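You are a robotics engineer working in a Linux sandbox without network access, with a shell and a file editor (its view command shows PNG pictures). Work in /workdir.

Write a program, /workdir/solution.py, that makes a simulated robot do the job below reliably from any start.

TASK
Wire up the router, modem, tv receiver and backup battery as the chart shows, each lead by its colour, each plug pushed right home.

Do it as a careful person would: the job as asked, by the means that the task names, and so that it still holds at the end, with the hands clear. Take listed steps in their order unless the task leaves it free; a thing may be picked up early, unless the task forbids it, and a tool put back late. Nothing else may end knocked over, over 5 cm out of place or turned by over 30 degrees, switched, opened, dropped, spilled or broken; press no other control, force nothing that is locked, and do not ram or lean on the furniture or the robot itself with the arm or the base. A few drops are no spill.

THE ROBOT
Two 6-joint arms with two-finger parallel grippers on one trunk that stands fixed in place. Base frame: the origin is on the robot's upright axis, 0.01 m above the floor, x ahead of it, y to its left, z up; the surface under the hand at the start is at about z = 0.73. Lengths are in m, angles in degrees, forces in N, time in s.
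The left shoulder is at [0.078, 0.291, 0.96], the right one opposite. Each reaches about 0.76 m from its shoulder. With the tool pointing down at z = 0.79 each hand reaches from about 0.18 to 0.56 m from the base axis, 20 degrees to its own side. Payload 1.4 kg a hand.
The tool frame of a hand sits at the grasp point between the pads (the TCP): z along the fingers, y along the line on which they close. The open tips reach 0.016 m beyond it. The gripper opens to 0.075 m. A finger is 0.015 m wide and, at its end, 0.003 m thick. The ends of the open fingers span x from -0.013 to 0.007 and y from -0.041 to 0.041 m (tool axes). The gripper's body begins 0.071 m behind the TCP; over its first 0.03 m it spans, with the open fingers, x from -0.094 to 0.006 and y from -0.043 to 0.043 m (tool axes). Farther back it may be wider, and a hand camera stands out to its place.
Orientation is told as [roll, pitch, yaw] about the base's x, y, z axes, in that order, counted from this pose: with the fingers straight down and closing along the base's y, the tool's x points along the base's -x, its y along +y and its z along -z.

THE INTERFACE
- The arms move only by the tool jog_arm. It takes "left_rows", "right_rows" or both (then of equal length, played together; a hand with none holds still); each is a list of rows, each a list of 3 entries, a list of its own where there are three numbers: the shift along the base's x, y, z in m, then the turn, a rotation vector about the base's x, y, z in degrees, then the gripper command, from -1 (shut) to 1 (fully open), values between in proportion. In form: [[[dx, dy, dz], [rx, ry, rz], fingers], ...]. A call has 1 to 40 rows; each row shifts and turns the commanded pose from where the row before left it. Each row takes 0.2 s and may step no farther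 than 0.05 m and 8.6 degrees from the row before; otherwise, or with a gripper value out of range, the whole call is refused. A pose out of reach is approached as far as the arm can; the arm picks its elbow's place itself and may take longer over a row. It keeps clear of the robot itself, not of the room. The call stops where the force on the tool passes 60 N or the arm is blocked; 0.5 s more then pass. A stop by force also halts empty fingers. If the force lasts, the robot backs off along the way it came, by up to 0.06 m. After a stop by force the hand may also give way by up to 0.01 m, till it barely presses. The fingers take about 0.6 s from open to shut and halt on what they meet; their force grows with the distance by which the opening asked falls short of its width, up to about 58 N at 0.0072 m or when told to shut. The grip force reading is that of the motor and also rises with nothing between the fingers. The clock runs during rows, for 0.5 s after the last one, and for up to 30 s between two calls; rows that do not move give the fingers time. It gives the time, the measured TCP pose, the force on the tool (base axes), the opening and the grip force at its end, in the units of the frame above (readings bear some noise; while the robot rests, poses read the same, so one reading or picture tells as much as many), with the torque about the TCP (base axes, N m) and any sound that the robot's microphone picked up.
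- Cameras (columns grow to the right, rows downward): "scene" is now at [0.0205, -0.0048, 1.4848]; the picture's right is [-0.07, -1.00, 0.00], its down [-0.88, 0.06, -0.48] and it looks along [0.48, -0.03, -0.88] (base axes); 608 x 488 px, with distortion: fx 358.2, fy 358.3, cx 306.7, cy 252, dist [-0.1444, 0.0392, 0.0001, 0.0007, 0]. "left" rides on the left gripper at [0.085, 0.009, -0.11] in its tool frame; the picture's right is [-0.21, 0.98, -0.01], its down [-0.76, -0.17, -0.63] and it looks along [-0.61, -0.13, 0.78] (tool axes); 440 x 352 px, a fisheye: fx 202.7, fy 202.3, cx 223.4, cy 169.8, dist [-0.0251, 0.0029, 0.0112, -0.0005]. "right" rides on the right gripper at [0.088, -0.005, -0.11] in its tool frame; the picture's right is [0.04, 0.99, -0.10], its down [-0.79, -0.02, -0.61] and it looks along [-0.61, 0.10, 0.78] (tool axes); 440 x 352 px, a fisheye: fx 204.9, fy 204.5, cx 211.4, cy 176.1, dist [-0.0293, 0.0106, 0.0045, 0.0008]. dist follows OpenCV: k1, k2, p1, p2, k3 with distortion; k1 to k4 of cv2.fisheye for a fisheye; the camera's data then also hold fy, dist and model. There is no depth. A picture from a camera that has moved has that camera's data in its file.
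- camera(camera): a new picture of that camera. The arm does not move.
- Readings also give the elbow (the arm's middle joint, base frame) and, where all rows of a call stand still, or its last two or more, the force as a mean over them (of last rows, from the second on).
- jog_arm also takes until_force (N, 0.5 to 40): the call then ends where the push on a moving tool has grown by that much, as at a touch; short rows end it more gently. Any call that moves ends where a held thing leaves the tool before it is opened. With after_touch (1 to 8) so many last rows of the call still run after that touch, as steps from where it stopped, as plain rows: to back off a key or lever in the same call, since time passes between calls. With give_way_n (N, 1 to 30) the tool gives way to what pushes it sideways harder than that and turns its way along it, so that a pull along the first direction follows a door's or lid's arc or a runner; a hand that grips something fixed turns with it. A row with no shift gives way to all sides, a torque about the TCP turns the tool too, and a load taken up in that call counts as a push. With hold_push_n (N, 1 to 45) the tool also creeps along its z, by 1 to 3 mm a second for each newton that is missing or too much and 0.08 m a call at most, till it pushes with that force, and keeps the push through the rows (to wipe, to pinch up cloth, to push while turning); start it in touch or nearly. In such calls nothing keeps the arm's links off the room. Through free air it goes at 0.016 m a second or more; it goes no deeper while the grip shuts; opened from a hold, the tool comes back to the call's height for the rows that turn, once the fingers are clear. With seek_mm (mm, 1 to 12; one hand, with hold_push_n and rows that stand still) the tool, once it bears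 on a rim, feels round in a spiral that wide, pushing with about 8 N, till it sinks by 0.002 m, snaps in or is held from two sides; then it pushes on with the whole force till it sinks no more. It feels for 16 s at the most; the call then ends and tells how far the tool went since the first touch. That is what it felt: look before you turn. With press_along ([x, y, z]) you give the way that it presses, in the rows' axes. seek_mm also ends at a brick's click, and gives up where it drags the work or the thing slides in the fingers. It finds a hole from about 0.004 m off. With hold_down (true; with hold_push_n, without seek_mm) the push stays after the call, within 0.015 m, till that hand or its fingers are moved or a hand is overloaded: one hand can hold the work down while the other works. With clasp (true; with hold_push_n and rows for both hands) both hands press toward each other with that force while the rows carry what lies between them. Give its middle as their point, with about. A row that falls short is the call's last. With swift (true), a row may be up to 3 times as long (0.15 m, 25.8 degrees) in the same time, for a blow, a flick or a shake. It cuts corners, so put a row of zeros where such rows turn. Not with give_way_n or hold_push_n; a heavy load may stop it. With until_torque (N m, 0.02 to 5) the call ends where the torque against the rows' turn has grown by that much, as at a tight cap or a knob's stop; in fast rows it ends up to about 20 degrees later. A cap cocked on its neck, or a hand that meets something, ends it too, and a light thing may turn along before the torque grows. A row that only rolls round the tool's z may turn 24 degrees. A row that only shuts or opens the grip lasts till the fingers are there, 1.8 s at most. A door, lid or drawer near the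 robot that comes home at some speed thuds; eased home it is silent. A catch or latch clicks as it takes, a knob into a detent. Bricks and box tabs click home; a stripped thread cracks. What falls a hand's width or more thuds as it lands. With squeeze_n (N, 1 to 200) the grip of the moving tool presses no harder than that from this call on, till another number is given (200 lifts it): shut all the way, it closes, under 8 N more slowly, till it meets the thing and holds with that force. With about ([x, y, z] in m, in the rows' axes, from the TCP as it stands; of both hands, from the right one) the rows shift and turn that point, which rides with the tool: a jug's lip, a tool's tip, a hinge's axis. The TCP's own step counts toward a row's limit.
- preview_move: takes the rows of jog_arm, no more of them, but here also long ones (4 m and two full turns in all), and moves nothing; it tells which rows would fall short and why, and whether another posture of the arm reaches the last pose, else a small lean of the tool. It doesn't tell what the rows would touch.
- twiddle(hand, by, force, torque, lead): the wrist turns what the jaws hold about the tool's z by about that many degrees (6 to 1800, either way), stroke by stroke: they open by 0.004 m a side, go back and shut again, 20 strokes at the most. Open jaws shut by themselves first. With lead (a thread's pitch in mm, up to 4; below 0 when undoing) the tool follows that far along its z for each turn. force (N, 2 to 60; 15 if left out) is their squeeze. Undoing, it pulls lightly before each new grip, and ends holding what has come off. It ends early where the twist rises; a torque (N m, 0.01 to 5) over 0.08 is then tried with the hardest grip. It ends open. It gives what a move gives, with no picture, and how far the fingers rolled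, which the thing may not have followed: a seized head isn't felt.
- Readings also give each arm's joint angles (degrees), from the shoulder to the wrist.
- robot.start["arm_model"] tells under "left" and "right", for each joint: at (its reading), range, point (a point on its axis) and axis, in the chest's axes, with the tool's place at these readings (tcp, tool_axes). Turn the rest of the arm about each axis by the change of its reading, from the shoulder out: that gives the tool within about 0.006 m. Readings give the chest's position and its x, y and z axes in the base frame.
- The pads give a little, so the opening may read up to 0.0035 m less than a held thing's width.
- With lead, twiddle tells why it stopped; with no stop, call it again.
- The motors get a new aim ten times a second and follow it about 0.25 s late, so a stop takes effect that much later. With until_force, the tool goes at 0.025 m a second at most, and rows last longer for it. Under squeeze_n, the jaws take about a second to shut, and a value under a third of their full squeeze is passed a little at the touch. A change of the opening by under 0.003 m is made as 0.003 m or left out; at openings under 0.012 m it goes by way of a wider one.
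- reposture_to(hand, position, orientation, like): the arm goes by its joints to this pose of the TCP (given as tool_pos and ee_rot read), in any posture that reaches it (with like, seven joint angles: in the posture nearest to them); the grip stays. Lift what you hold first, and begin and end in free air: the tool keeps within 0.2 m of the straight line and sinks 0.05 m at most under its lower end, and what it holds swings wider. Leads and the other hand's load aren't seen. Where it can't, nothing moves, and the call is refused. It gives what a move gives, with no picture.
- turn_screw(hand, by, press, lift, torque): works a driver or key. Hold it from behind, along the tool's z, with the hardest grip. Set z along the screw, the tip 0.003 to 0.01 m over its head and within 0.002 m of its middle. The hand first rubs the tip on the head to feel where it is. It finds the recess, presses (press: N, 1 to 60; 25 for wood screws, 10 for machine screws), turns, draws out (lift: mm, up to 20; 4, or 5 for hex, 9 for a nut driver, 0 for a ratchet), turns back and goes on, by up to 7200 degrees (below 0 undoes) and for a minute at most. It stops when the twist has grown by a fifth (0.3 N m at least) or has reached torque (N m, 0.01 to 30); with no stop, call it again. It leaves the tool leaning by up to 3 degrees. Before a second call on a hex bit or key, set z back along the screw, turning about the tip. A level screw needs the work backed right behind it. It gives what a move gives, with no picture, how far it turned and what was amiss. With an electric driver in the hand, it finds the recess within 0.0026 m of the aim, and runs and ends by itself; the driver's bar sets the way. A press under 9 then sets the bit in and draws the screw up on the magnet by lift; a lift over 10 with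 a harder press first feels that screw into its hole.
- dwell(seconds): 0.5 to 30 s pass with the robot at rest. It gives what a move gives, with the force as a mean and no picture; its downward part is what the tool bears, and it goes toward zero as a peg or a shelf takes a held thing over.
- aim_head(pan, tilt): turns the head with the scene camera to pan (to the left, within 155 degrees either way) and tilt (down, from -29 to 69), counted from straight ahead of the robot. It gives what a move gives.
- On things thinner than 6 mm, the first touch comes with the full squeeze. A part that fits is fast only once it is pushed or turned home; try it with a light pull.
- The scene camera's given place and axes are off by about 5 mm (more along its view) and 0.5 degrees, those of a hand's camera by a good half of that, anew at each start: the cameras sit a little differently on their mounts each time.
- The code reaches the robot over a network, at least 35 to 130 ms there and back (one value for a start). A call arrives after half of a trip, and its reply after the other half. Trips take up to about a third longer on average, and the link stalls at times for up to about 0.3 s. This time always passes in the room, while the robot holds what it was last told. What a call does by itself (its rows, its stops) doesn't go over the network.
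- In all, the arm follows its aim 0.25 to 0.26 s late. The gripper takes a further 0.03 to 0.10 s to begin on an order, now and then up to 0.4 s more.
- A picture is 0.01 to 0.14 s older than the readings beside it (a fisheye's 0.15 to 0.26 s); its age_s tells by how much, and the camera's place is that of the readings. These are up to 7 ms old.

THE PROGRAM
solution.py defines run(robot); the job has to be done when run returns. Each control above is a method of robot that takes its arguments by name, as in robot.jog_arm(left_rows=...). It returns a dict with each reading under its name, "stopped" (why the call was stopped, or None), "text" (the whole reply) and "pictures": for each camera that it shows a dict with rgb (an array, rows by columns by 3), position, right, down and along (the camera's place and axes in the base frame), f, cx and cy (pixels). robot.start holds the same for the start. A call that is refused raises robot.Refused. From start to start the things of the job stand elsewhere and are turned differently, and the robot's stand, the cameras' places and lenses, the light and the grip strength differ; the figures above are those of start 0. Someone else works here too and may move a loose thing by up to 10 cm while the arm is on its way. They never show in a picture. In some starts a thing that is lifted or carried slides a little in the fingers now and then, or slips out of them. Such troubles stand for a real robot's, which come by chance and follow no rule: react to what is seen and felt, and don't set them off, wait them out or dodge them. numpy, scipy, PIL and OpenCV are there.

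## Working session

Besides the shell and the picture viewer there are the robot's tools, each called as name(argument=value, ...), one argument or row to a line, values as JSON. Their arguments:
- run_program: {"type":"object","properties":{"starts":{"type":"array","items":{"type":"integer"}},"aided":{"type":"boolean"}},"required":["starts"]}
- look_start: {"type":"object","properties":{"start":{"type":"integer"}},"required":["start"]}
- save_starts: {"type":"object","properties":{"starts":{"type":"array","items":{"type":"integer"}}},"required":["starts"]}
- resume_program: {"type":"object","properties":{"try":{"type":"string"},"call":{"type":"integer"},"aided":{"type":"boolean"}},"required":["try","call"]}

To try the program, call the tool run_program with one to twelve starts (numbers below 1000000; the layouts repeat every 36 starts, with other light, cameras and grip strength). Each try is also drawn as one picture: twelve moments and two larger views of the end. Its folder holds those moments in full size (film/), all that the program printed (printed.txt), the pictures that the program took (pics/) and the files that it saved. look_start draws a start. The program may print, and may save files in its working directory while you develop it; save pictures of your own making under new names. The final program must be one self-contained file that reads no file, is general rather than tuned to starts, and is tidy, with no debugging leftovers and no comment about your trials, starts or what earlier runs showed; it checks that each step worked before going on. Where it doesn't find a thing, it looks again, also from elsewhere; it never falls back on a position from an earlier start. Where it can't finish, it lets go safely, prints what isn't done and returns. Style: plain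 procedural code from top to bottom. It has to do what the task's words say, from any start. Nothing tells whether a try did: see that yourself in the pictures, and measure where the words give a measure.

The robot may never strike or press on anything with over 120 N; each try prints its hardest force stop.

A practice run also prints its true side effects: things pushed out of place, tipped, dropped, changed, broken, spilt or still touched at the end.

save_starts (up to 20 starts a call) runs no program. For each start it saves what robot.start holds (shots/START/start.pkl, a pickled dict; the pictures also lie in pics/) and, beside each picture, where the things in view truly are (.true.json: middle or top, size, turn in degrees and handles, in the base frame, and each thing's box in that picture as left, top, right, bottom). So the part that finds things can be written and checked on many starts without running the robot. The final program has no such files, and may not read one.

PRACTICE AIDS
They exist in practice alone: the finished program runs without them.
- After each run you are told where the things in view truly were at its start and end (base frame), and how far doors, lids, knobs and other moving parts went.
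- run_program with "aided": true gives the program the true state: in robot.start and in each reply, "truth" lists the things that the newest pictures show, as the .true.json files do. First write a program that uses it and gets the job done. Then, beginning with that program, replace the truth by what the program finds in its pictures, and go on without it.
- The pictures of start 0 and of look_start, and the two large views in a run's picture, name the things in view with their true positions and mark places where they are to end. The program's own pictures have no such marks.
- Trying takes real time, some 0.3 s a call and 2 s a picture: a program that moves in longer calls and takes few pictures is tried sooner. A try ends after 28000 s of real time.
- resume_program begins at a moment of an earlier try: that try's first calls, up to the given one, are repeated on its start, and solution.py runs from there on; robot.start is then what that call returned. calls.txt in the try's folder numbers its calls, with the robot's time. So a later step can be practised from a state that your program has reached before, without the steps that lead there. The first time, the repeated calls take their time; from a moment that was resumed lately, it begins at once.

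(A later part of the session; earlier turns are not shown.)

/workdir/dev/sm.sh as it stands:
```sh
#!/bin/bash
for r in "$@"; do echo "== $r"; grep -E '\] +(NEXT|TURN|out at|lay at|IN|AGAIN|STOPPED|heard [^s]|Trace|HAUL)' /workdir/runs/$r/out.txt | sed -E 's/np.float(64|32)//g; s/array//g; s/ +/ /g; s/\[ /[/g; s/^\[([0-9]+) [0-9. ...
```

```bash
cd /workdir/dev; cat src/50_handling.py src/55_turning.py
```

```text
# ---------------------------------------------------------------- taking plugs up and laying them down

# A plug is pushed in with the fingers leaning toward its nose, their tips on the rear of its body.
TILT, GRIP_BEHIND = 33 * DEG, 11 * MM
PLUG_SQUEEZE, LEAD_SQUEEZE = 200, 18

# Where, and turned which ways, a hand may lay something down in front of the boxes.
LAY_PLACES = corners(np.arange(-0.216, -0.07, 0.023), np.arange(-0.525, 0.53, 0.025), [0])
LAY_STEP = 10 * DEG
LAY_HEADINGS = np.arange(-18, 19) * LAY_STEP


def room_at(job, tool, sockets):
    """How far the hand keeps off the boxes, the chart, the trunk and the plugs in some sockets."""
    def gap(points, blocks):
        low, high = np.transpose(blocks, (1, 0, 2))[:, :, None]
        return np.linalg.norm(points - np.clip(points, low, high), axis=-1).min()

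    points = carry(tool, HAND)
    return min(gap(points, box_blocks(job) + plug_blocks(sockets) + [job.chart]), gap(carry(job.row, points), [TRUNK]))


def can_stand(job, hand, tool, sockets, spare=3 * DEG):
    """Whether the hand can come down to this pose and go up again."""
    return leeway(job, hand, tool) > spare and leeway(job, hand, raised(tool)) > spare / 3 and room_at(job, tool, sockets) > 5 * MM


def reach_of(job, hand, tilt):
    """For each place and heading to lay down at, whether the hand can stand there with this tilt."""
    if (hand, tilt) not in job.reach:
        job.reach[hand, tilt] = np.array([[near and can_stand(job, hand, tool_for(place, heading, tilt), job.sockets)
                                           for heading, near in zip(LAY_HEADINGS, abs(LAY_HEADINGS - bearing(job, hand, place)) < 135 * DEG)]
                                          for place in LAY_PLACES])
    return job.reach[hand, tilt]


def times_near(places, earlier, reach):
    """How many earlier places lie within reach of each of these."""
    return (np.linalg.norm((np.asarray(places)[..., None, :] - np.reshape(earlier, (-1, 3)))[..., :2], axis=-1) < reach).sum(-1)


def free_room(job, colour, paths):
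    """A map of how far it is to the next thing on the table, but for these stretches of a lead."""
    scene = job.scene
    near = np.zeros(scene.bare.shape, np.uint8)
    cv2.polylines(near, [np.int32((path - scene.grid[0, 0])[:, 1::-1] / scene.cell) for path in paths], False, 1, round(0.044 / scene.cell))
    own = cv2.dilate(np.uint8(scene.maps[colour] > 0.25), np.ones((5, 5))) & near
    return cv2.distanceTransform(((scene.clutter < 0.3) | own) & scene.bare, cv2.DIST_L2, 3) * scene.cell


def ready_for(job, socket, places, headings):
    """Whether plugs that lay at these places and headings could be taken up for a socket."""
    ready = np.any([reach_of(job, hand, TILT) for hand in socket.hands], axis=0)
    away, nearest = cKDTree(LAY_PLACES).query(places)
    return ready[nearest, np.int32(np.round((wrapped(headings) - LAY_HEADINGS[0]) / LAY_STEP))] & (away < 0.03)


def cheapest(job, grip, cost):
    """The cost, place and heading of the cheapest of the ways of laying down that the hand can reach."""
    cost = cost + 50 * ~reach_of(job, grip.hand, grip.tilt)
    i, j = np.unravel_index(cost.argmin(), cost.shape)
    return cost[i, j], LAY_PLACES[i], LAY_HEADINGS[j]


def plan_laying(job, end, grip):
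    """The best way to lay down an end that is taken with this grip: free, within reach, and with little strain on its lead."""
    socket, headings = end.socket, LAY_HEADINGS - grip.turned
    plugs = LAY_PLACES[:, None] + direction(headings) * grip.back
    free = free_room(job, end.colour, [end.path[:30]])
    room = np.min([value_at(job.scene, free, plugs + direction(headings) * along) for along in (-0.025, 0, 0.02)], axis=0)
    cost = 6 * np.clip(1 - room / 0.04, 0, 1) ** 2 + 2 * np.linalg.norm(plugs - socket.place, axis=-1) + 8 * abs(plugs[..., 0] + 0.11)
    cost += 1.5 * times_near(plugs, [end.place] + job.tried[end.colour], 0.03) + 20 * np.maximum(-0.17 - plugs[..., 0], 0)

    root = end.path[:round((grip.back + 0.13) / TRACE_STEP)][-1]
    drawn = plugs - root
    bend = np.arctan2(drawn[..., 1], drawn[..., 0]) - headings
    cost += 0.8 * abs(bend) + 0.2 * abs(headings) + 5 * abs(np.linalg.norm(drawn, axis=-1) - np.linalg.norm(end.place - root))
    for share, stray in product((0.1, 0.35, 0.6), (-15 * DEG, 15 * DEG)):
        cost += 0.7 * ~ready_for(job, socket, plugs, headings + share * bend + stray)

    apart = plugs - end.other.place
    cost += 25 * np.clip(0.06 - socket.side * apart @ direction(end.other.heading + np.pi / 2), 0, 0.12)
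    cost += 8 * end.other.seated * np.maximum(0.6 * socket.span - socket.side * apart[..., 1], 0)
    cost += 60 * np.maximum(np.linalg.norm(apart, axis=-1) - max(np.linalg.norm(end.place - end.other.place), socket.span + 0.13), 0)
    return cheapest(job, grip, cost)


def grip_on(job, hand, spot, reverse, tilt, behind, back=0.0, final=False):
    """A grip on a plug, or on its lead so far back from it, with the hand heading its way or the reverse."""
    twist = spot.heading - bearing(job, hand, spot.place)
    return SimpleNamespace(hand=hand, spot=spot, turned=wrapped(twist + reverse * np.pi) - twist, tilt=tilt, behind=behind,
                           back=back, final=final)


def grip_pose(grip, height):
    """The tool's pose for a grip, with the fingertips so high over what its spot lies on."""
    heading = grip.spot.heading + grip.turned
    return tool_for(grip.spot.place + rot_z(heading) @ [-grip.behind, 0, height - VIEW_HEIGHT], heading, grip.tilt)


def final_grip(job, end):
    """The grip to push a plug in with, if a hand can take it so and it lies free enough."""
    tried = job.tried[end.colour]
    stretch = (-20, 16) if len(tried) < 3 else (-17, -2)
    if end.kind and crowding(end, *stretch) < 0.06 + 0.04 * len(tried) and times_near(end.place, tried, 8 * MM) < 2:
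        for hand in end.socket.hands:
            grip = grip_on(job, hand, end, False, TILT, GRIP_BEHIND * job.size, final=True)
            if (abs(grip.turned) < 1 or len(tried) > 1) and can_stand(job, hand, grip_pose(grip, 0), filled(job)):
                return grip
    return None


def spots_along(job, end, places):
    """Spots on a lead at places along the path from its end, headed toward that end."""
    return [SimpleNamespace(colour=end.colour, kind="lead", view=job.scene, place=places[k], back=k * TRACE_STEP,
                            heading=end.ways[k - 1:k + 3].mean() - np.pi) for k in range(6, len(places) - 2, 2)]


def carrying_grips(job, end):
    """The best grip, for each hand and each way round, that can move an end on the table."""
    spots = [(end, along, 0.0) for along in (0, 7, -7) if end.kind]
    spots += [(spot, 0, spot.back) for spot in spots_along(job, end, end.path[:34])]
    options, tried = [], job.tried[end.colour]
    for spot, along, back in spots:
        cost = 10 * crowding(spot, along - 9, along + 9) + abs(along) / 10 + 25 * back + (back > 0) * (1 + 3 * (len(tried) % 3 == 2))
        cost += 1.5 * times_near(spot.place, tried, 12 * MM)
        options += [(cost + abs(tilt - 15) / 40, spot, along, back, tilt) for tilt in (15, 33, 0, -18) if on_table(spot.place, 8 * MM)]
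    grips = []
    for hand, reverse in product(SIDE, (False, True)):
        for cost, spot, along, back, tilt in sorted(options, key=lambda option: option[0]):
            grip = grip_on(job, hand, spot, reverse, tilt * DEG, (4 + (along if reverse else -along)) * MM, back)
            if can_stand(job, hand, grip_pose(grip, 0), filled(job)):
                grip.cost = cost
                grips.append(grip)
                break
    return grips


def choose_grip(job, end, before=None):
    """The grip to push a plug in with or, failing that, the best one to move it with."""
    def cost(grip):
        change = before is not None and (grip.hand != before.hand or abs(grip.turned - before.turned) > 1)
        return grip.cost + plan_laying(job, end, grip)[0] + change

    return final_grip(job, end) or min(carrying_grips(job, end), default=None, key=cost)


def set_kind(job, end, kind):
    """Notes what kind of plug an end has, and with that which socket is its own."""
    end.kind = kind
    if end.socket.kind != kind:
        end.socket = next(socket for socket in job.sockets if (socket.colour, socket.kind) == (end.colour, kind))


def look_closer(job, grip):
    """Takes the open hand over the spot of a grip and finds that anew with its camera; tells whether it is there."""
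    spot = grip.spot
    job.opening[grip.hand] = (PLUGS.get(spot.kind, [7])[0] + 11) * MM
    travel(job, grip.hand, grip_pose(grip, 28 * MM))
    view = hand_view(job, grip.hand, spot.place)
    seen = search_any_plug(job, view, spot.colour, spot.place, 14 * MM, spot.heading) if spot.kind in PLUGS else search_lead(view, spot)
    dev_view(job, seen)  # DEV
    if seen.score < 0.42:
        return False
    planned, spot.view, spot.place, spot.heading = spot.heading, view, seen.place, seen.heading
    if spot.kind in PLUGS:
        set_kind(job, spot, seen.kind)
    elif not can_stand(job, grip.hand, grip_pose(grip, 0), filled(job), 1 * DEG):
        spot.heading = planned
    return True


def approach(job, end):
    """Brings a hand over an end; gives the grip that suits what its camera shows, or None."""
    grip = choose_grip(job, end)
    for again in (False, True, True):
        note("  grip", grip and (grip.hand, "FINAL" if grip.final else (round(grip.turned), round(grip.tilt / DEG), grip.back, round(grip.cost, 1))))  # DEV
        if grip is None:
            return None
        over = grip_pose(grip, 0)
        if not look_closer(job, grip):
            job.tried[end.colour].append(grip.spot.place)
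            return None
        better = choose_grip(job, end, grip) if grip.spot is end and (grip.final or not again) else grip
        if better and better.hand == grip.hand and better.spot is grip.spot:
            if np.linalg.norm(step_between(over, grip_pose(better, 0))[3:]) < 25 * DEG:
                return better
        grip = better
    return None


def touch_down(job, grip):
    """Lowers the open fingers round a plug or lead till they rest on something; tells at what height."""
    slide = direction(grip.spot.heading + grip.turned) * 3 * MM * np.sin(grip.tilt)
    settle(job, grip.hand, shifted(grip_pose(grip, 14 * MM), -slide), 2 * MM)
    for depth in (-5 * MM, -11 * MM, -17 * MM):
        ease(job, grip.hand, shifted(grip_pose(grip, depth), -slide))
        floor = stance_of(tool_now(job, grip.hand))[0][2] + VIEW_HEIGHT - grip.spot.place[2]
        if floor > depth + 3 * MM:
            break
    return floor


def held_width(job, hand):
    """The width of what the fingers hold, in mm at size 1."""
    return (job.state[hand + "_grip_width"] / MM + 0.9) / job.size


def let_go(job, hand):
    """Opens the fingers and lifts them off; leaning aside, they are first drawn out from under what they held."""
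    set_fingers(job, hand, job.state[hand + "_grip_width"] + 0.016)
    tool = tool_now(job, hand)
    away = -0.02 * tool[:3, 2] * [1, 1, 0] * abs(tool[2, 1])
    move(job, hand, shifted(tool, away), raised(shifted(tool, away)))


def take(job, grip):
    """Shuts the fingers on a plug or lead, notes how it sits in them and lifts it; tells whether it came along."""
    hand, spot = grip.hand, grip.spot
    place, sight = spot.place, spot.place - spot.view.eye
    for _ in range(3):
        floor = touch_down(job, grip)
        spot.place = place + sight * [1, 1, 0] / sight[2] * np.clip(floor, -6 * MM, 3 * MM)
        miss = abs(step_between(tool_now(job, hand), grip_pose(grip, floor))[:3] @ rot_z(spot.heading))
        note("    down: floor", round(floor / MM, 1), "miss", miss / MM, dev_plug(job, hand))  # DEV
        if miss[0] < (3 if grip.final else 6 if spot.kind in PLUGS else 14) * MM and miss[1] < 4 * MM:
            break
    if floor < 9 * MM and miss[1] < 7 * MM:
        set_fingers(job, hand, 0, 3, squeeze_n=PLUG_SQUEEZE if spot.kind in PLUGS else LEAD_SQUEEZE)
        tool = tool_now(job, hand)
        tips, heading, tilt = stance_of(tool)
        grip.held = tips_in_tool(tilt) @ make_pose([(spot.place - tips) @ direction(heading), 0, 0])
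        note("    shut: width", round(held_width(job, hand), 1), "ahead", round((spot.place - tips) @ direction(heading) / MM, 1), "z", round(tips[2] / MM, 1), dev_plug(job, hand))  # DEV
        ease(job, hand, shifted(tool, [0, 0, 25 * MM]), stride=0.013)
        if job.state[hand + "_grip_width"] > 0.2 * MM and held_width(job, hand) < 21 and tool_now(job, hand)[2, 3] > tool[2, 3] + 10 * MM:
            return True
    let_go(job, hand)
    return False


def round_the_front(job, hand, goal):
    """Places by which a lead is drawn round the front of the boxes, not over them."""
    start, end = stance_of(tool_now(job, hand))[0], stance_of(goal)[0]
    stops = [[-0.09, start[1], TRAVEL_HEIGHT]] * bool(start[0] > -0.05) + [[-0.09, end[1], TRAVEL_HEIGHT]] * bool(end[0] > -0.07)
    return stops if abs(start[1] - end[1]) > 0.03 else []


def is_on_edge(job, grip):
    """Whether the fingers hold a plug by its broad faces."""
    width, height = PLUGS.get(grip.spot.kind, PLUGS["round"])[:2]
    return height < width and abs(held_width(job, grip.hand) - height) < 1.1


def rolled_over(job, grip, goal):
    """The pose for laying down, with the hand leaning aside so far that a plug held on edge falls flat; each time the other way."""
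    plug = goal @ grip.held
    side = (-1) ** job.rolls
    job.rolls += 1
    for lean in np.array([62 * side, -62 * side, 52 * side, -52 * side]) * DEG:
        leaning = plug @ make_pose([0, 0, 14 * MM], rot_x(lean)) @ make_pose([0, 0, -7 * MM]) @ inverse(grip.held)
        if can_stand(job, grip.hand, leaning, filled(job)):
            note("    roll", lean / DEG)  # DEV
            return leaning
    return goal


def lay_down(job, end, grip):
    """Lays a held end flat on a free part of the table."""
    cost, place, heading = plan_laying(job, end, grip)
    note("  lay at", place[:2] / MM, "from", round(end.heading / DEG), "to", round((heading - grip.turned) / DEG), "cost", round(cost, 1))  # DEV
    upright = make_pose(place, rot_z(heading)) @ inverse(grip.held)
    goal = rolled_over(job, grip, upright) if is_on_edge(job, grip) else upright
    travel(job, grip.hand, shifted(upright, [0, 0, 30 * MM]), *(shifted(goal, [0, 0, z * MM]) for z in (20, 8, 2, -2)),
           by=round_the_front(job, grip.hand, goal))
    note("    laid", dev_plug(job, grip.hand))  # DEV
    let_go(job, grip.hand)


# ---------------------------------------------------------------- turning a whole lead round

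# Shares of the way across and of the way up. A lead is peeled off in an arc, and drawn out on a slope that keeps it taut.
PEELING = [(0, 0), (0.03, 0.17), (0.13, 0.4), (0.3, 0.64), (0.5, 0.83), (0.75, 0.95), (1, 1)]
DRAWING = [(0, 0), (0.02, 0.1), (0.2, 0.3), (0.4, 0.5), (0.6, 0.68), (0.8, 0.85), (1, 1)]


def plan_turning(job, pin, grip):
    """The best way to lay out a lead that hangs from this grip: its plugs free, near their sockets and headed that way."""
    spot, sockets = grip.spot, [socket for socket in job.sockets if socket.colour == pin.colour]
    headings = wrapped(pin.heading + LAY_HEADINGS - spot.heading - grip.turned)
    ahead, left = direction(headings), direction(headings + np.pi / 2)
    along, across, _ = (pin.bend - spot.place) @ rot_z(pin.heading)
    bends = LAY_PLACES[:, None] + along * ahead + across * left
    mouths = bends + pin.length * ahead

    free = free_room(job, pin.colour, [end.path for end in pin.ends])
    cost = 1.2 * abs(headings) + 15 * abs(mouths[..., 0] + 0.095) + 40 * np.maximum(TABLE_X[0] + 0.03 - bends[..., 0], 0)
    for x, y in product((-0.03, 0, 0.025), (-0.022, 0.022)):
        cost += 2.5 * np.clip(1 - value_at(job.scene, free, mouths + x * ahead + y * left) / 0.04, 0, 1) ** 2
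    cost += 8 * np.min([abs(socket.place[1] - socket.side * 0.09 - mouths[..., 1]) for socket in sockets], axis=0)
    cost += 3 * abs(np.mean([socket.place[1] for socket in sockets]) - mouths[..., 1])
    for socket, stray in product(sockets, (-30, -15, 0, 15, 30)):
        cost += 0.5 * ~ready_for(job, socket, mouths, headings + stray * DEG)
    return cheapest(job, grip, cost)


def turning_grip(job, pin):
    """The best grip to hang a lead from: as near to its bend as a hand can get."""
    options = []
    for end, strand in zip(pin.ends, pin.strands):
        for spot in spots_along(job, end, strand):
            sight = as_seen(job.scene, spot.place) + direction(spot.heading) * np.array([[-0.01], [0], [0.01]])
            cost = 25 * max(np.linalg.norm(spot.place - pin.bend), 0.03) + 1.5 * times_near(spot.place, job.tried[pin.colour], 15 * MM)
            cost += 10 * crowding(spot, -12, 12) + 4 * (value_at(job.scene, job.scene.maps[pin.colour], sight).mean() < 0.2)
            cost += 3 * max(abs(wrapped(spot.heading - pin.heading)) - 25 * DEG, 0)
            options += [(cost + tilt / 50, spot, tilt) for tilt in (15, 33, 42) if on_table(spot.place, 8 * MM)]
    grips = []
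    for hand, reverse in product(SIDE, (False, True)):
        found = ((cost, grip_on(job, hand, spot, reverse, tilt * DEG, 4 * MM)) for cost, spot, tilt in sorted(options, key=itemgetter(0)))
        found = ((cost, grip) for cost, grip in found if can_stand(job, hand, grip_pose(grip, 6 * MM), filled(job)))
        grips += [(cost + plan_turning(job, pin, grip)[0], grip) for cost, grip in islice(found, 4)]
    return min(grips, key=itemgetter(0), default=(0, None))[1]


def sweep(job, grip, low, high, heading, shares):
    """Stances for a held lead from a low place to a high one, at these shares of the way across and of the way up."""
    places = low + (high - low) * np.array(shares)[:, [0, 0, 1]]
    limits, tilts = np.linspace(135, 105, len(places)) * DEG, np.linspace(grip.tilt, 12 * DEG, len(places))
    return np.c_[places, np.clip([heading - bearing(job, grip.hand, place) for place in places], -limits, limits), tilts]


def swing_over(job, grip, top, landing, place, heading):
    """Peels a held lead off the table up to a top, turns it on the way to a landing, draws it out down to a place and lets go."""
    hand = grip.hand
    up = sweep(job, grip, stance_of(tool_now(job, hand))[0], top, grip.spot.heading + grip.turned, PEELING)
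    down = sweep(job, grip, place, landing, heading, DRAWING)[::-1]
    move(job, hand, *poses_through(job, hand, [*up, down[0]]), stride=0.03)
    if not move(job, hand, *poses_through(job, hand, [stance_from(job, hand, tool_now(job, hand)), *down[1:]]), stride=0.025):
        here = stance_from(job, hand, tool_now(job, hand))
        move(job, hand, *poses_through(job, hand, [here, [-0.1, here[1], 0.005, 0.8 * here[3], 10 * DEG]]))
    let_go(job, hand)


def turn_lead(job, pin):
    """Hangs a lead up by its bend, turns it round in the air and lays it out in front of its sockets."""
    grip = turning_grip(job, pin)
    job.tried[pin.colour].append(grip.spot.place if grip else pin.bend)
    note("TURN", pin.colour, (pin.mouth[:2] / MM).round(), round(pin.heading / DEG), grip and (grip.hand, round(grip.turned), round(grip.tilt / DEG), round(np.linalg.norm(grip.spot.place - pin.bend) / MM)))  # DEV
    if grip and look_closer(job, grip) and take(job, grip):
        cost, place, heading = plan_turning(job, pin, grip)
        ahead = direction(pin.heading + heading - grip.spot.heading - grip.turned)
        height = min(pin.length + 0.7 * abs(pin.length - grip.spot.back) + 0.06, 0.4)
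        landing = np.minimum(place + ahead * (height - 0.02) + [0, 0, height], [-0.06, 1, 1])
        note("  out at", landing[:2] / MM, round(np.arctan2(ahead[1], ahead[0]) / DEG), "h", round(height / MM), "cost", round(cost, 1))  # DEV
        swing_over(job, grip, [-0.08, np.clip(pin.mouth[1], -0.45, 0.45), height], landing, place, heading)


def plan_hauling(job, end, grip):
    """The best way to lay a lead aside by this grip, far from the table's edge and as far from its seated end as it reaches."""
    slack = TRACE_STEP * len(end.path) - grip.back
    goal = [-0.07, end.other.place[1] - end.socket.side * min(0.85 * slack, 0.3), 0]
    cost = 20 * np.linalg.norm(LAY_PLACES - goal, axis=1) + 20 * abs(LAY_PLACES[:, 0])
    cost += 200 * np.maximum(np.linalg.norm(LAY_PLACES - end.other.place, axis=1) - 0.9 * slack, 0)
    return cheapest(job, grip, cost[:, None] + abs(LAY_HEADINGS - grip.spot.heading - grip.turned))


def haul_in(job, end):
    """Gets an end that hangs over the table's edge back onto the table: lifts its lead as high as the seated end allows."""
    grip = min(carrying_grips(job, end), default=None, key=lambda grip: grip.cost + plan_hauling(job, end, grip)[0])
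    job.tried[end.colour].append(grip.spot.place if grip else end.place)
    note("  HAUL", grip and (grip.hand, grip.back, plan_hauling(job, end, grip)))  # DEV
    if grip and look_closer(job, grip) and take(job, grip):
        slack = TRACE_STEP * len(end.path) - grip.back
        top = np.array([-0.06, end.other.place[1], min(0.9 * slack, 2 * half_length(job, end.colour) - slack + 0.06)])
        swing_over(job, grip, top, top, *plan_hauling(job, end, grip)[1:])
```

```bash
cd /workdir/dev; cat src/60_insert.py; cat wrap.py
```

```text
# ---------------------------------------------------------------- plugging in

# How hard the nose is held against a box while it feels for the socket, and the arm's stiffness there in N/m.
LIGHT_PUSH = np.array([3.0, 0, 0])
SPRING = np.array([0, 200, 450])

# The pushes that start a plug in its socket and those that take it home: newtons, and degrees of pitch and yaw to rock it by.
STARTING_PUSHES = [(6, 0, 0), (10, 0, 0), (13, -4, 0), (15, 0, 3), (16, 3, 0), (17, 0, -3), (18, -3, 0)]
FIRM_PUSHES = [(10, 0, 0), (14, 0, 0), (18, 0, 0), (22, -3, 0), (26, 0, 3), (30, 0, -3), (34, 2, 0), (38, 0, 0), (42, -2, 2), (46, 0, -2)]


def nose_at(job, grip):
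    """Where the held plug's nose is, from the socket's mouth."""
    return (inverse(grip.mouth) @ tool_now(job, grip.hand) @ grip.nose)[:3, 3]


def with_nose_at(grip, offset, axes=np.eye(3)):
    """The tool's pose with the nose at this offset from the socket's mouth."""
    return grip.mouth @ make_pose(offset, axes) @ inverse(grip.nose)


def sight_socket(job, grip, socket):
    """Notes where the socket's mouth lies by the arm's own reckoning, from a picture by the hand's camera."""
    seen = place_hand(job, grip.hand, look(job, grip.hand))
    grip.mouth = make_pose(socket.place)
    if seen is not None:
        grip.mouth = tool_now(job, grip.hand) @ inverse(seen) @ grip.mouth
    note("    sight", seen is not None and step_between(make_pose(socket.place), grip.mouth) / U6, "nose", nose_at(job, grip) / MM, dev_plug(job, grip.hand))  # DEV


def press(job, grip, force, rows=3):
    """Lets the nose press with a force, from where the joints stand."""
    joints = joints_now(job, grip.hand)
    goal = joints + job.bias[grip.hand] + lead_for(job, grip.hand, joints, np.asarray(force, float), grip.nose[:3, 3])
    aim_at(job, grip.hand, *np.linspace(joints_for(grip.hand, job.aim[grip.hand]), goal, rows + 1)[1:])


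def push(job, grip, force, pitch, yaw):
    """Lets the nose press with a force, from where it stands and with the plug leaning by so many degrees."""
    goal = with_nose_at(grip, nose_at(job, grip) + [3 * MM, 0, 0], rot_z(yaw * DEG) @ rot_y(pitch * DEG))
    lead = lead_for(job, grip.hand, joints_to_read(job, grip.hand, goal), np.asarray(force, float), grip.nose[:3, 3])
    ease(job, grip.hand, goal, lead, stride=0.012)
    note("      push", round(force[0]), round(pitch), yaw, (step_between(grip.mouth, tool_now(job, grip.hand) @ grip.nose) / U6).round(1), round(abs(lag_of(job, grip.hand)).max() / DEG), dev_plug(job, grip.hand))  # DEV


def has_sunk(job, grip):
    return nose_at(job, grip)[0] > grip.sunk or "snap" in job.sounds


def has_strayed(job, grip):
    return np.linalg.norm(nose_at(job, grip)[1:]) > 12 * MM or held_width(job, grip.hand) < 8


def touch_front(job, grip):
    """Sets the nose lightly on the socket's mouth, and notes from what depth on it will count as sunk."""
    job.sounds = job.sounds.replace("snap", "")
    aim = np.zeros(3)
    for _ in range(3):
        settle(job, grip.hand, with_nose_at(grip, aim - [8 * MM, 0, 0]), 2 * MM, 3)
        settle(job, grip.hand, with_nose_at(grip, aim - [2 * MM, 0, 0]), 1 * MM, 1)
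        ease(job, grip.hand, with_nose_at(grip, aim + [5 * MM, 0, 0]), stride=0.003)
        note("    touch", (nose_at(job, grip) / MM).round(1))  # DEV
        off = nose_at(job, grip) * [0, 1, 1]
        if np.linalg.norm(off) < 2.8 * MM or "snap" in job.sounds:
            break
        aim -= 0.6 * off
    press(job, grip, LIGHT_PUSH)
    note("    light", (nose_at(job, grip) / MM).round(1))  # DEV
    grip.sunk = np.clip(nose_at(job, grip)[0] + 2.5 * MM, 3.5 * MM, 11 * MM)


def feel_for_socket(job, grip):
    """Slides the nose to and fro over the box's front, line by line, till it sinks or is held; tells where, or else the middle."""
    nose, span = nose_at(job, grip), 2.5 * MM
    drag, way = np.array([0, 1.5, 2.2]), np.array([0, np.sign(nose[1]), -np.sign(nose[2])])
    for _ in range(30):
        way[1] = -way[1]
        if nose[2] * way[2] > span:
            way[2], span = -way[2], span + 1.5 * MM
        wanted = np.array([0, way[1] * (1.3 * MM + 0.4 * span) - nose[1], way[2] * 1.1 * MM])
        press(job, grip, LIGHT_PUSH + way * drag + SPRING * wanted)
        moved = nose_at(job, grip) - nose
        nose = nose + moved
        note("      feel", (nose / MM).round(1), (way * drag)[1:].round(1))  # DEV
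        if has_sunk(job, grip) or drag[1] > 3.8 and abs(moved[1]) < 1.2 * MM:
            return nose
        if span > 8 * MM or has_strayed(job, grip):
            break
        drag = np.clip(drag + 0.8 * SPRING * (wanted - moved) * way, 0.3, 7)
    return np.zeros(3)


def start_plug(job, grip, toward):
    """Pushes the nose on and toward a spot, ever harder and rocking it; tells whether it sank in."""
    for force, pitch, yaw in STARTING_PUSHES:
        if has_sunk(job, grip) or has_strayed(job, grip):
            break
        aside = np.clip(0.12 * (toward - nose_at(job, grip))[1:] / MM, -0.35, 0.35)
        push(job, grip, force * np.r_[1, aside], pitch, yaw)
    return has_sunk(job, grip) and not has_strayed(job, grip)


def push_home(job, grip, socket):
    """Pushes the plug on till it is heard to snap in, and notes how it sits. The wrist pushes harder if it also bears down."""
    lever = grip.nose[:3, :3].T @ (grip.nose[:3, 3] - tips_in_tool(0)[:3, 3])
    droop = np.clip(0.6 * nose_at(job, grip)[2] / lever[0] / DEG, -8, 8)
    for force, pitch, yaw in FIRM_PUSHES:
        if "snap" in job.sounds or has_strayed(job, grip):
            break
        push(job, grip, [force, 0, -1.2 * max(0, force - 21)], pitch - droop, yaw)
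    press(job, grip, [1, 0, 0], 4)
    press(job, grip, [0, 0, 0], 1)
    note("    rest", (nose_at(job, grip) / MM).round(1), dev_plug(job, grip.hand))  # DEV
    socket.filled = "snap" in job.sounds or not has_strayed(job, grip)
    return "snap" in job.sounds


def back_off(job, grip):
    """Draws the nose straight back from the box."""
    press(job, grip, [1, 0, 0])
    for force in (0, 4, 8):
        goal = with_nose_at(grip, nose_at(job, grip) * [0, 1, 1] - [8 * MM, 0, 0])
        ease(job, grip.hand, goal, lead_for(job, grip.hand, joints_now(job, grip.hand), np.array([-force, 0, 0]), grip.nose[:3, 3]))
        if nose_at(job, grip)[0] < -2 * MM:
            return
    press(job, grip, [0, 0, 0])


def nose_from(job, held, kind):
    """The pose in the tool's frame of a plug's nose, from that of the spot under its middle."""
    _, height, length = PLUGS[kind][:3]
    return held @ make_pose(np.array([HALF_BODY + length, 0, height / 2]) * job.size * MM)


def leave_socket(job, hand):
    set_fingers(job, hand, 0.03)
    move(job, hand, shifted(tool_now(job, hand), [-0.008, 0, 0.025]), raised(shifted(tool_now(job, hand), [-0.025, 0, 0])))


def plug_in(job, end, grip):
    """Brings the held plug to its socket and pushes it home; if it doesn't go in, it stays in the hand."""
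    hand, socket = grip.hand, end.socket
    grip.nose, grip.mouth = nose_from(job, grip.held, end.kind), make_pose(socket.place)
    before = with_nose_at(grip, [-14 * MM, 0, 0])
    travel(job, hand, before, by=round_the_front(job, hand, before))
    for feeling in (False, True, False):
        if abs(held_width(job, hand) - PLUGS[end.kind][0]) > 2:
            break
        sight_socket(job, grip, socket)
        touch_front(job, grip)
        if start_plug(job, grip, feel_for_socket(job, grip) if feeling else np.zeros(3)):
            socket.home = push_home(job, grip, socket)
        if socket.filled:
            note("  IN", socket.home, socket.name, end.colour, end.kind, hand, "off", (nose_at(job, grip) / MM - [PLUGS[end.kind][2] * job.size, 0, 0]).round(1))  # DEV
            leave_socket(job, hand)
            break
        back_off(job, grip)
    return socket.filled


def push_again(job, socket):
    """Feels whether a plug sits in its socket and pushes it home; tells whether it was gone or snapped in."""
    hand = socket.hands[0]
    held = tips_in_tool(TILT) @ make_pose([GRIP_BEHIND * job.size + 2 * MM, 0, 0])
    grip = SimpleNamespace(hand=hand, nose=nose_from(job, held, socket.kind), mouth=make_pose(socket.place))
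    home = np.array([PLUGS[socket.kind][2] * job.size * MM, 0, 0])
    job.opening[hand] = 0.028
    travel(job, hand, with_nose_at(grip, home + [-6 * MM, 0, 20 * MM]))
    sight_socket(job, grip, socket)
    settle(job, hand, with_nose_at(grip, home), 1.5 * MM, 3)
    set_fingers(job, hand, 0, 3, squeeze_n=PLUG_SQUEEZE)
    job.sounds = job.sounds.replace("snap", "")
    socket.filled = held_width(job, hand) > 9
    changed = not socket.filled or push_home(job, grip, socket)
    socket.home = socket.filled and (socket.home or changed)
    note("  AGAIN", socket.name, socket.filled, changed)  # DEV
    leave_socket(job, hand)
    return changed


def mend(job, colour, place):
    """Pushes again on plugs that have not snapped in. For each one heard to pop, goes over the sockets, nearest first, till it is found."""
    for socket in sorted(filled(job), key=lambda socket: (socket.colour != colour, abs(socket.place[1] - place[1]))):
        while socket.filled and not socket.home and socket.pushes < 3:
            socket.pushes += 1
            push_again(job, socket)
        if "pop" in job.sounds and push_again(job, socket):
            job.sounds = job.sounds.replace("pop", "", 1)
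    job.sounds = ""




import pickle as _pk, sys as _sys, traceback as _tb, copy as _cp
np.set_printoptions(precision=2,suppress=True,linewidth=200)
_JOB=[None]
class _Log:
    def __init__(s,robot):
        s.r=robot; s.log=[('start',{},dict(robot.start),None,'')]; s.start=robot.start; s.Refused=robot.Refused
    def __getattr__(s,n):
        f=getattr(s.r,n)
        def g(**k):
            r=f(**k); j=_JOB[0]; snap=None
            if j is not None:
                snap=_cp.deepcopy({a:b for a,b in vars(j).items() if a not in('robot','scene','reach')}) if n=='camera' else {'aim':dict(j.aim)}
            e=dict(r)
            if n=='camera': e['pictures']={c:{a:b for a,b in p.items() if a!='rgb'}|{'png':cv2.imencode('.png',p['rgb'])[1]} for c,p in r['pictures'].items()}
            s.log.append((n,k,e,snap,'/'.join(x.name for x in _tb.extract_stack()[-7:-1])))
            return r
        return g
_run=run; _begin=begin; _print=print; _OUT=[None]
def begin(robot):
    _JOB[0]=_begin(robot); return _JOB[0]
def note(*a):
    j=_JOB[0]; _print(f"[{len(j.robot.log)-1} {j.state['clock']}]" if j else '',*a,file=_OUT[0],flush=True)
def print(*a):
    note('PRINT',*a); _print(*a)
def run(robot):
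    R=_Log(robot); _OUT[0]=open('out.txt','w')
    try: _run(R)
    except Exception: note(_tb.format_exc()); raise
    finally:
        _pk.dump(R.log,open('log.pkl','wb')); _OUT[0].close()
U6=np.repeat([MM,DEG],3)
def dev_plug(job,h):
    s=job.state
    P=[t for t in s.get('truth',[]) if 'plug' in t['name']]
    t=min(P,key=lambda t:np.linalg.norm(np.subtract(t['centre'],s[h+'_tool_pos'])),default=None)
    q=joints_now(job,h)
    F=np.linalg.lstsq(np.transpose([lead_for(job,h,q,f,tips_in_tool(0)[:3,3])/FRICTION for f in np.eye(3)]),lag_of(job,h)/FRICTION,rcond=None)[0]
    return f"F{F.round(1)} w{s[h+'_grip_width']/MM:.1f}"+(f" T{t['centre']} {t['yaw']} {t.get('tilt')}" if t else '')
def dev_view(job,p):
    v=p.view;im=np.uint8(np.clip(v.rgb*140,0,255))
    a=(p.place-v.grid[0,0])[1::-1]/v.cell;b=a+np.array([np.sin(p.heading),np.cos(p.heading)])*30
    cv2.line(im,tuple(np.int32(a*16)),tuple(np.int32(b*16)),(255,0,255),1,cv2.LINE_AA,4)
    job.robot.log[-1][2]['view']=cv2.imencode('.jpg',im[::-1,::-1,::-1])[1]
    note('    see',p.kind,(p.place[:2]/MM).round(1),round(wrapped(p.heading)/DEG),'score',round(getattr(p,'score',0),2),'crowd',round(float(crowding(p,-22,24)),2))
```

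run_program(
  starts=[37,42,43,44],
  aided=true,
)

```text
start 37: the program ran to its end; ended at 880 s after 507 calls; force stops 0; side effects: none; picture: runs/030_start37/film.png
truly, at the start (base frame, m): blue lead middle [0.332, 0.366, 0.733]; blue network plug middle [0.257, 0.389, 0.736], turned 36.0 degrees; blue network plug middle [0.229, 0.423, 0.736], turned 73.0 degrees; red lead middle [0.501, 0.377, 0.734]; red round plug middle [0.407, 0.293, 0.736], turned 153.0 degrees; red flat plug middle [0.37, 0.292, 0.735], turned 117.0 degrees; green lead middle [0.359, 0.043, 0.733]; green round plug middle [0.315, 0.136, 0.736], turned 1.0 degrees; green round plug middle [0.354, 0.159, 0.736], turned 10.0 degrees; black lead middle [0.653, -0.531, 0.731]; black round plug middle [0.542, -0.511, 0.736], turned 66.0 degrees; black round plug middle [0.586, -0.455, 0.736], turned 41.0 degrees; yellow lead middle [0.523, -0.259, 0.732]; yellow network plug middle [0.455, -0.213, 0.736], turned 40.0 degrees; yellow network plug middle [0.39, -0.116, 0.736], turned 93.0 degrees
truly, at the end (base frame, m): blue lead middle [0.332, 0.189, 0.746]; blue network plug middle [0.427, 0.249, 0.756], turned -81.0 degrees; blue network plug middle [0.44, 0.171, 0.757], turned -81.0 degrees; red lead middle [0.314, 0.118, 0.742]; red round plug middle [0.416, 0.296, 0.756], turned -80.0 degrees; red flat plug middle [0.465, 0.004, 0.756], turned -82.0 degrees; green lead middle [0.36, -0.002, 0.743]; green round plug middle [0.453, 0.079, 0.756], turned -80.0 degrees; green round plug middle [0.472, -0.043, 0.756], turned -81.0 degrees; black lead middle [0.386, -0.138, 0.746]; black round plug middle [0.493, -0.167, 0.756], turned 99.0 degrees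; black round plug middle [0.48, -0.089, 0.755], turned 101.0 degrees; yellow lead middle [0.309, -0.29, 0.657]; yellow network plug middle [0.267, -0.309, 0.405], turned 58.0 degrees; yellow network plug middle [0.502, -0.215, 0.756], turned -78.0 degrees; red tape gun middle [0.309, 0.834, 0.759], turned 78.0 degrees
Not done: the yellow lead is not plugged into ROUTER WAN.

start 42: the program ran to its end; ended at 1037 s after 554 calls; force stops 0; side effects: none; picture: runs/030_start42/film.png
truly, at the start (base frame, m): blue lead middle [0.454, 0.482, 0.734]; blue network plug middle [0.348, 0.512, 0.737], turned 58.0 degrees; blue network plug middle [0.375, 0.553, 0.737], turned 66.0 degrees; red lead middle [0.574, 0.387, 0.757]; red round plug middle [0.423, 0.337, 0.737], turned 125.0 degrees; red flat plug middle [0.456, 0.413, 0.736], turned 84.0 degrees; green lead middle [0.439, 0.108, 0.734]; green round plug middle [0.35, 0.173, 0.737], turned 45.0 degrees; green round plug middle [0.383, 0.205, 0.737], turned 40.0 degrees; black lead middle [0.714, -0.311, 0.734]; black round plug middle [0.62, -0.321, 0.737], turned 72.0 degrees; black round plug middle [0.605, -0.281, 0.737], turned 83.0 degrees; yellow lead middle [0.648, -0.184, 0.734]; yellow network plug middle [0.507, -0.234, 0.737], turned 123.0 degrees; yellow network plug middle [0.485, -0.2, 0.737], turned 122.0 degrees
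truly, at the end (base frame, m): blue lead middle [0.404, 0.291, 0.746]; blue network plug middle [0.506, 0.339, 0.759], turned -87.0 degrees; blue network plug middle [0.51, 0.262, 0.758], turned -87.0 degrees; red lead middle [0.378, 0.241, 0.746]; red round plug middle [0.5, 0.388, 0.758], turned -86.0 degrees; red flat plug middle [0.518, 0.092, 0.758], turned -87.0 degrees; green lead middle [0.412, 0.1, 0.743]; green round plug middle [0.514, 0.166, 0.758], turned -86.0 degrees; green round plug middle [0.52, 0.045, 0.758], turned -88.0 degrees; black lead middle [0.41, -0.047, 0.746]; black round plug middle [0.375, -0.161, 0.738], turned -13.0 degrees; black round plug middle [0.522, -0.003, 0.758], turned 93.0 degrees; yellow lead middle [0.433, -0.003, 0.753]; yellow network plug middle [0.512, 0.214, 0.758], turned -84.0 degrees; yellow network plug middle [0.532, -0.13, 0.758], turned -88.0 degrees
Not done: the black lead is not plugged into MODEM POWER.

start 43: the program ran to its end; ended at 625 s after 353 calls; force stops 0; side effects: none; picture: runs/030_start43/film.png
truly, at the start (base frame, m): blue lead middle [0.502, 0.304, 0.741]; blue network plug middle [0.411, 0.365, 0.742], turned 47.0 degrees; blue network plug middle [0.439, 0.392, 0.742], turned 48.0 degrees; red lead middle [0.538, 0.272, 0.739]; red round plug middle [0.394, 0.209, 0.742], turned 104.0 degrees; red flat plug middle [0.384, 0.247, 0.741], turned 105.0 degrees; green lead middle [0.432, -0.048, 0.739]; green round plug middle [0.378, 0.059, 0.742], turned 11.0 degrees; green round plug middle [0.495, 0.059, 0.742], turned -4.0 degrees; black lead middle [0.338, -0.523, 0.738]; black round plug middle [0.223, -0.51, 0.742], turned 64.0 degrees; black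 round plug middle [0.287, -0.415, 0.742], turned 42.0 degrees; yellow lead middle [0.419, -0.362, 0.738]; yellow network plug middle [0.3, -0.3, 0.742], turned 80.0 degrees; yellow network plug middle [0.275, -0.271, 0.742], turned 93.0 degrees
truly, at the end (base frame, m): blue lead middle [0.419, 0.136, 0.755]; blue network plug middle [0.509, 0.148, 0.764], turned -101.0 degrees; blue network plug middle [0.494, 0.079, 0.764], turned -103.0 degrees; red lead middle [0.361, 0.078, 0.749]; red round plug middle [0.518, 0.201, 0.764], turned -101.0 degrees; red flat plug middle [0.458, -0.088, 0.764], turned -102.0 degrees; green lead middle [0.356, -0.053, 0.749]; green round plug middle [0.471, -0.022, 0.764], turned -102.0 degrees; green round plug middle [0.448, -0.138, 0.764], turned -101.0 degrees; black lead middle [0.329, -0.198, 0.75]; black round plug middle [0.436, -0.189, 0.765], turned -101.0 degrees; black round plug middle [0.423, -0.259, 0.764], turned -101.0 degrees; yellow lead middle [0.327, -0.103, 0.745]; yellow network plug middle [0.484, 0.027, 0.764], turned -101.0 degrees; yellow network plug middle [0.414, -0.312, 0.764], turned -101.0 degrees

start 44: the program ran to its end; ended at 730 s after 394 calls; force stops 0; side effects: none; picture: runs/030_start44/film.png
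truly, at the start (base frame, m): blue lead middle [0.402, 0.367, 0.752]; blue network plug middle [0.317, 0.3, 0.756], turned 117.0 degrees; blue network plug middle [0.299, 0.336, 0.756], turned 117.0 degrees; red lead middle [0.485, 0.228, 0.752]; red round plug middle [0.343, 0.142, 0.756], turned 104.0 degrees; red flat plug middle [0.365, 0.164, 0.755], turned 117.0 degrees; green lead middle [0.413, -0.071, 0.752]; green round plug middle [0.392, 0.045, 0.756], turned -4.0 degrees; green round plug middle [0.442, 0.024, 0.756], turned 29.0 degrees; black lead middle [0.493, -0.499, 0.752]; black round plug middle [0.405, -0.554, 0.756], turned 99.0 degrees; black round plug middle [0.378, -0.469, 0.756], turned 80.0 degrees; yellow lead middle [0.514, -0.407, 0.752]; yellow network plug middle [0.352, -0.387, 0.756], turned 75.0 degrees; yellow network plug middle [0.376, -0.311, 0.756], turned 76.0 degrees
truly, at the end (base frame, m): blue lead middle [0.371, 0.102, 0.768]; blue network plug middle [0.474, 0.071, 0.777], turned 89.0 degrees; blue network plug middle [0.476, 0.146, 0.777], turned 88.0 degrees; red lead middle [0.34, 0.043, 0.76]; red round plug middle [0.476, 0.197, 0.777], turned -91.0 degrees; red flat plug middle [0.467, -0.098, 0.777], turned -94.0 degrees; green lead middle [0.363, -0.079, 0.761]; green round plug middle [0.469, -0.027, 0.777], turned -91.0 degrees; green round plug middle [0.466, -0.148, 0.777], turned -91.0 degrees; black lead middle [0.36, -0.236, 0.763]; black round plug middle [0.464, -0.197, 0.777], turned -91.0 degrees; black round plug middle [0.461, -0.272, 0.776], turned -92.0 degrees; yellow lead middle [0.356, -0.147, 0.764]; yellow network plug middle [0.472, 0.022, 0.777], turned 89.0 degrees; yellow network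 plug middle [0.463, -0.323, 0.777], turned 88.0 degrees; red tape gun middle [0.532, 0.772, 0.779], turned -27.0 degrees
```

```bash
cd /workdir/dev; cp -r src src030; ./sm.sh 030_start37 030_start42 030_start43 030_start44
```

```text
== 030_start37

34 green round [-94 136] 94 0.73 L 83 >BATT.9 V 0; IN
57 green round [-140 92] 63 0.69 L 77 >ROUT.POWER 0; IN
83 TURN yellow [-77 -197] 126 ('right', -3, 15, 57); out [-74 -47] 68 h 400 c 2.2
97 yellow net [-54 -168] 97 0.77 L 121 >MODE.LAN 1; IN
123 yellow None [-224 -264] 180 0 L 40 >ROUT.WAN 0
123 HAUL ('right', 0.03, ((2.3307177199325535), ([-0.08, -0.37, 0 ]), (0.17453292519943295
137 yellow None [-224 -316] 198 0 L 41 >ROUT.WAN 1
137 HAUL ('right', 0.03, ((1.9583750389717456), ([-0.08, -0.4 , 0 ]), (0.3490658503988659)
148 yellow None [-226 -308] 195 0 L 40 >ROUT.WAN 2
148 HAUL ('right', 0.04, ((2.1875900278485765), ([-0.08, -0.37, 0 ]), (0.3490658503988659)
153 yellow None [-226 -308] 195 0 L 41 >ROUT.WAN 3
153 HAUL ('right', 0.06, ((2.4041421779186507), ([-0.08, -0.35, 0 ]), (0.3490658503988659)
158 yellow None [-225 -310] 202 0 L 41 >ROUT.WAN 4
158 HAUL ('right', 0.08, ((2.583395681389445), ([-0.08, -0.32, 0 ]), (0.3490658503988659))
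163 yellow None [-225 -308] 200 0 L 41 >ROUT.WAN 5
163 HAUL ('right', 0.1, ((2.7088228858362187), ([-0.08, -0.3 , 0 ]), (0.17453292519943295)
168 TURN red [-37 259] -160 ('left', -3, 15, 37); out [-90 70] -76 h 360 c 1.8
182 red round [-96 162] -72 0.74 L 125 >RECE.POWER 1; IN
205 red flat [-152 160] -101 0.75 L 114 >BATT.5 V 0; IN
229 TURN blue [-163 397] 153 ('left', -3, 15, 39); out [-60 175] 40 h 254 c 1.7
243 blue net [-76 160] 97 0.71 L 83 >ROUT.LAN 1; lay [-124 50] from 97 to 30 c 0.9
255 blue net [-92 140] 25 0.75 L 33 >RECE.LAN 2; IN
277 blue net [-74 78] -39 0.74 L 74 >ROUT.LAN 0; IN
299 TURN black [76 -539] 52 ('right', -6, 33, 25)
310 TURN black [74 -537] 41 ('right', -6, 33, 15); out [-60 -50] 52 h 338 c 1.7
326 TURN black [-140 -216] 141 ('right', -3, 15, 39); out [-61 -74] 49 h 254 c 1.6
339 black round [-100 -154] 65 0.78 L 78 >MODE.POWER 3; IN
364 black round [-146 -114] 76 0.8 L 71 >BATT.12 V 0; BLK; lay [-101 -150] from 76 to 40 c 0.5
432 black round [-80 -132] 41 0.78 L 71 >BATT.12 V 1; IN
502 yellow None [-225 -308] 195 0 L 41 >ROUT.WAN 6
502 HAUL ('right', 0.04, ((2.2697444848570902), ([-0.08, -0.37, 0 ]), (0.3490658503988659)
== 030_start42

32 TURN green [-156 70] 128 ('left', -3, 15, 36); out [-60 30] 42 h 254 c 1.5
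46 green round [-56 -10] 40 0.8 L 85 >BATT.9 V 1; lay [-124 -125] from 40 to 0 c 0.8
58 green round [-74 6] 33 0.82 L 35 >ROUT.POWER 2; IN
86 green round [-80 -120] -45 0.83 L 77 >BATT.9 V 0; IN
117 TURN red [-74 249] 176 ('left', -3, 33, 104); out [-69 316] 69 h 360 c 1.7
131 red flat [-98 222] 56 0.85 L 120 >BATT.5 V 1; IN
162 red round [-140 168] 74 0.8 L 27 >RECE.POWER 0; IN
188 TURN yellow [-48 -344] -173 ('right', -3, 42, 70)
200 TURN yellow [-56 -346] -173 ('right', -3, 42, 77)
213 TURN yellow [-58 -347] -173 ('right', -3, 42, 90); out [-60 -323] -72 h 388 c 3.0
228 yellow net [-92 -216] -65 0.79 L 126 >MODE.LAN 3; IN
255 yellow net [-76 -184] -15 0.78 L 35 >ROUT.WAN 0; IN
286 TURN blue [-142 414] 147 ('left', -3, 15, 32); out [-60 223] 48 h 254 c 1.5
300 blue net [-74 176] 61 0.83 L 81 >ROUT.LAN 1; IN
332 blue net [-76 218] 40 0.84 L 75 >RECE.LAN 0; BLK; BLK; BLK; BLK; BLK; BLK; IN
418 TURN black [60 -434] 175 ('right', -3, 42, 62)
431 TURN black [56 -434] 174 ('right', -3, 42, 80); out [-60 -269] -45 h 296 c 1.8
446 black round [-110 -166] -81 0.78 L 81 >BATT.12 V 2; IN
478 black round [-106 -224] -54 0.74 L 73 >MODE.POWER 0; lay [-124 -250] from -52 to -60 c 0.8
493 black round [-160 -166] 115 0.57 L 25 >MODE.POWER 1; lay [-78 -325] from 122 to -60 c 1.3
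505 black round [-146 -250] -200 0.79 L 71 >MODE.POWER 2; lay [-78 -325] from -200 to -70 c 3.5
517 black round [-78 -318] -111 0.8 L 71 >MODE.POWER 3; lay [-124 -300] from -100 to -50 c 2.7
530 black round [-128 -304] -121 0.76 L 67 >MODE.POWER 4; lay [-78 -350] from -123 to -70 c 2.4
542 black round [-80 -344] -103 0.8 L 69 >MODE.POWER 5; lay [-170 -275] from -100 to -30 c 2.8
== 030_start43

34 TURN green [-66 110] 102 ('right', 0, 15, 37); out [-82 83] 54 h 247 c 1.3
49 green round [-98 46] 67 0.79 L 85 >BATT.9 V 1; IN
76 green round [-128 42] 56 0.78 L 79 >ROUT.POWER 0; IN
101 TURN yellow [-141 -262] 164 ('right', -3, 15, 23); out [-71 -108 ] 77 h 345 c 2.0
116 yellow net [-76 -158] 99 0.78 L 126 >MODE.LAN 1; IN
139 yellow net [-132 -164] 112 0.76 L 118 >ROUT.WAN 0; IN
162 TURN red [-147 262] -153 ('left', -3, 33, 27); out [-60 99] -67 h 346 c 1.8
176 red round [-54 172] -59 0.78 L 126 >RECE.POWER 1; lay [-78 400] from -59 to 60 c 1.1
189 red round [-50 414] 45 0.8 L 43 >RECE.POWER 2; IN
221 red flat [-72 156] -43 0.82 L 44 >BATT.5 V 0; IN
246 blue net [-128 414] 104 0.79 L 84 >ROUT.LAN 0; IN
271 blue net [-146 334] 93 0.8 L 53 >RECE.LAN 0; IN
292 TURN black [-138 -441] 157 ('right', -3, 15, 28); out [-60 -352] -49 h 254 c 2.5
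305 black round [-82 -310] -58 0.8 L 82 >BATT.12 V 1; IN
329 black round [-110 -310] -74 0.85 L 74 >MODE.POWER 0; IN
== 030_start44

34 TURN green [-66 99] 86 ('right', 0, 15, 28); out [-60 -20] 52 h 247 c 1.3
48 green round [-80 -32] 52 0.72 L 84 >ROUT.POWER 1; IN
77 green round [-48 -66] 5 0.8 L 78 >BATT.9 V 0; IN
106 TURN red [-122 207] -148 ('left', -3, 15, 34); out [-69 76] -69 h 367 c 1.8
120 red round [-98 152] -90 0.76 L 122 >RECE.POWER 1; BLK; IN
146 red flat [-142 174] -92 0.81 L 113 >BATT.5 V 0; IN
173 TURN yellow [-106 -290] 162 ('right', -3, 33, 30); out [-109 -99] 70 h 338 c 2.0
188 yellow net [-126 -176] 9 0.82 L 126 >MODE.LAN 1; lay [-101 -250] from 9 to 0 c 0.4
201 yellow net [-104 -198] 2 0.8 L 49 >MODE.LAN 2; IN
230 yellow net [-176 -138] 51 0.79 L 86 >ROUT.WAN 0; IN
254 TURN blue [-189 344] -138 ('left', -3, 15, 31); out [-60 210] 43 h 254 c 2.2
267 blue net [-86 176] 45 0.75 L 86 >RECE.LAN 1; lay [-170 175] from 45 to 60 c 0.9
281 blue net [-84 152] 31 0.79 L 34 >ROUT.LAN 2; IN
302 blue net [-126 246] 77 0.79 L 74 >RECE.LAN 0; IN
324 TURN black [-77 -450] -168 ('right', -3, 15, 34); out [-60 -187] -51 h 261 c 2.6
339 black round [-74 -158] -63 0.82 L 80 >MODE.POWER 1; IN
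368 black round [-50 -124] -5 0.82 L 74 >BATT.12 V 0; IN
```

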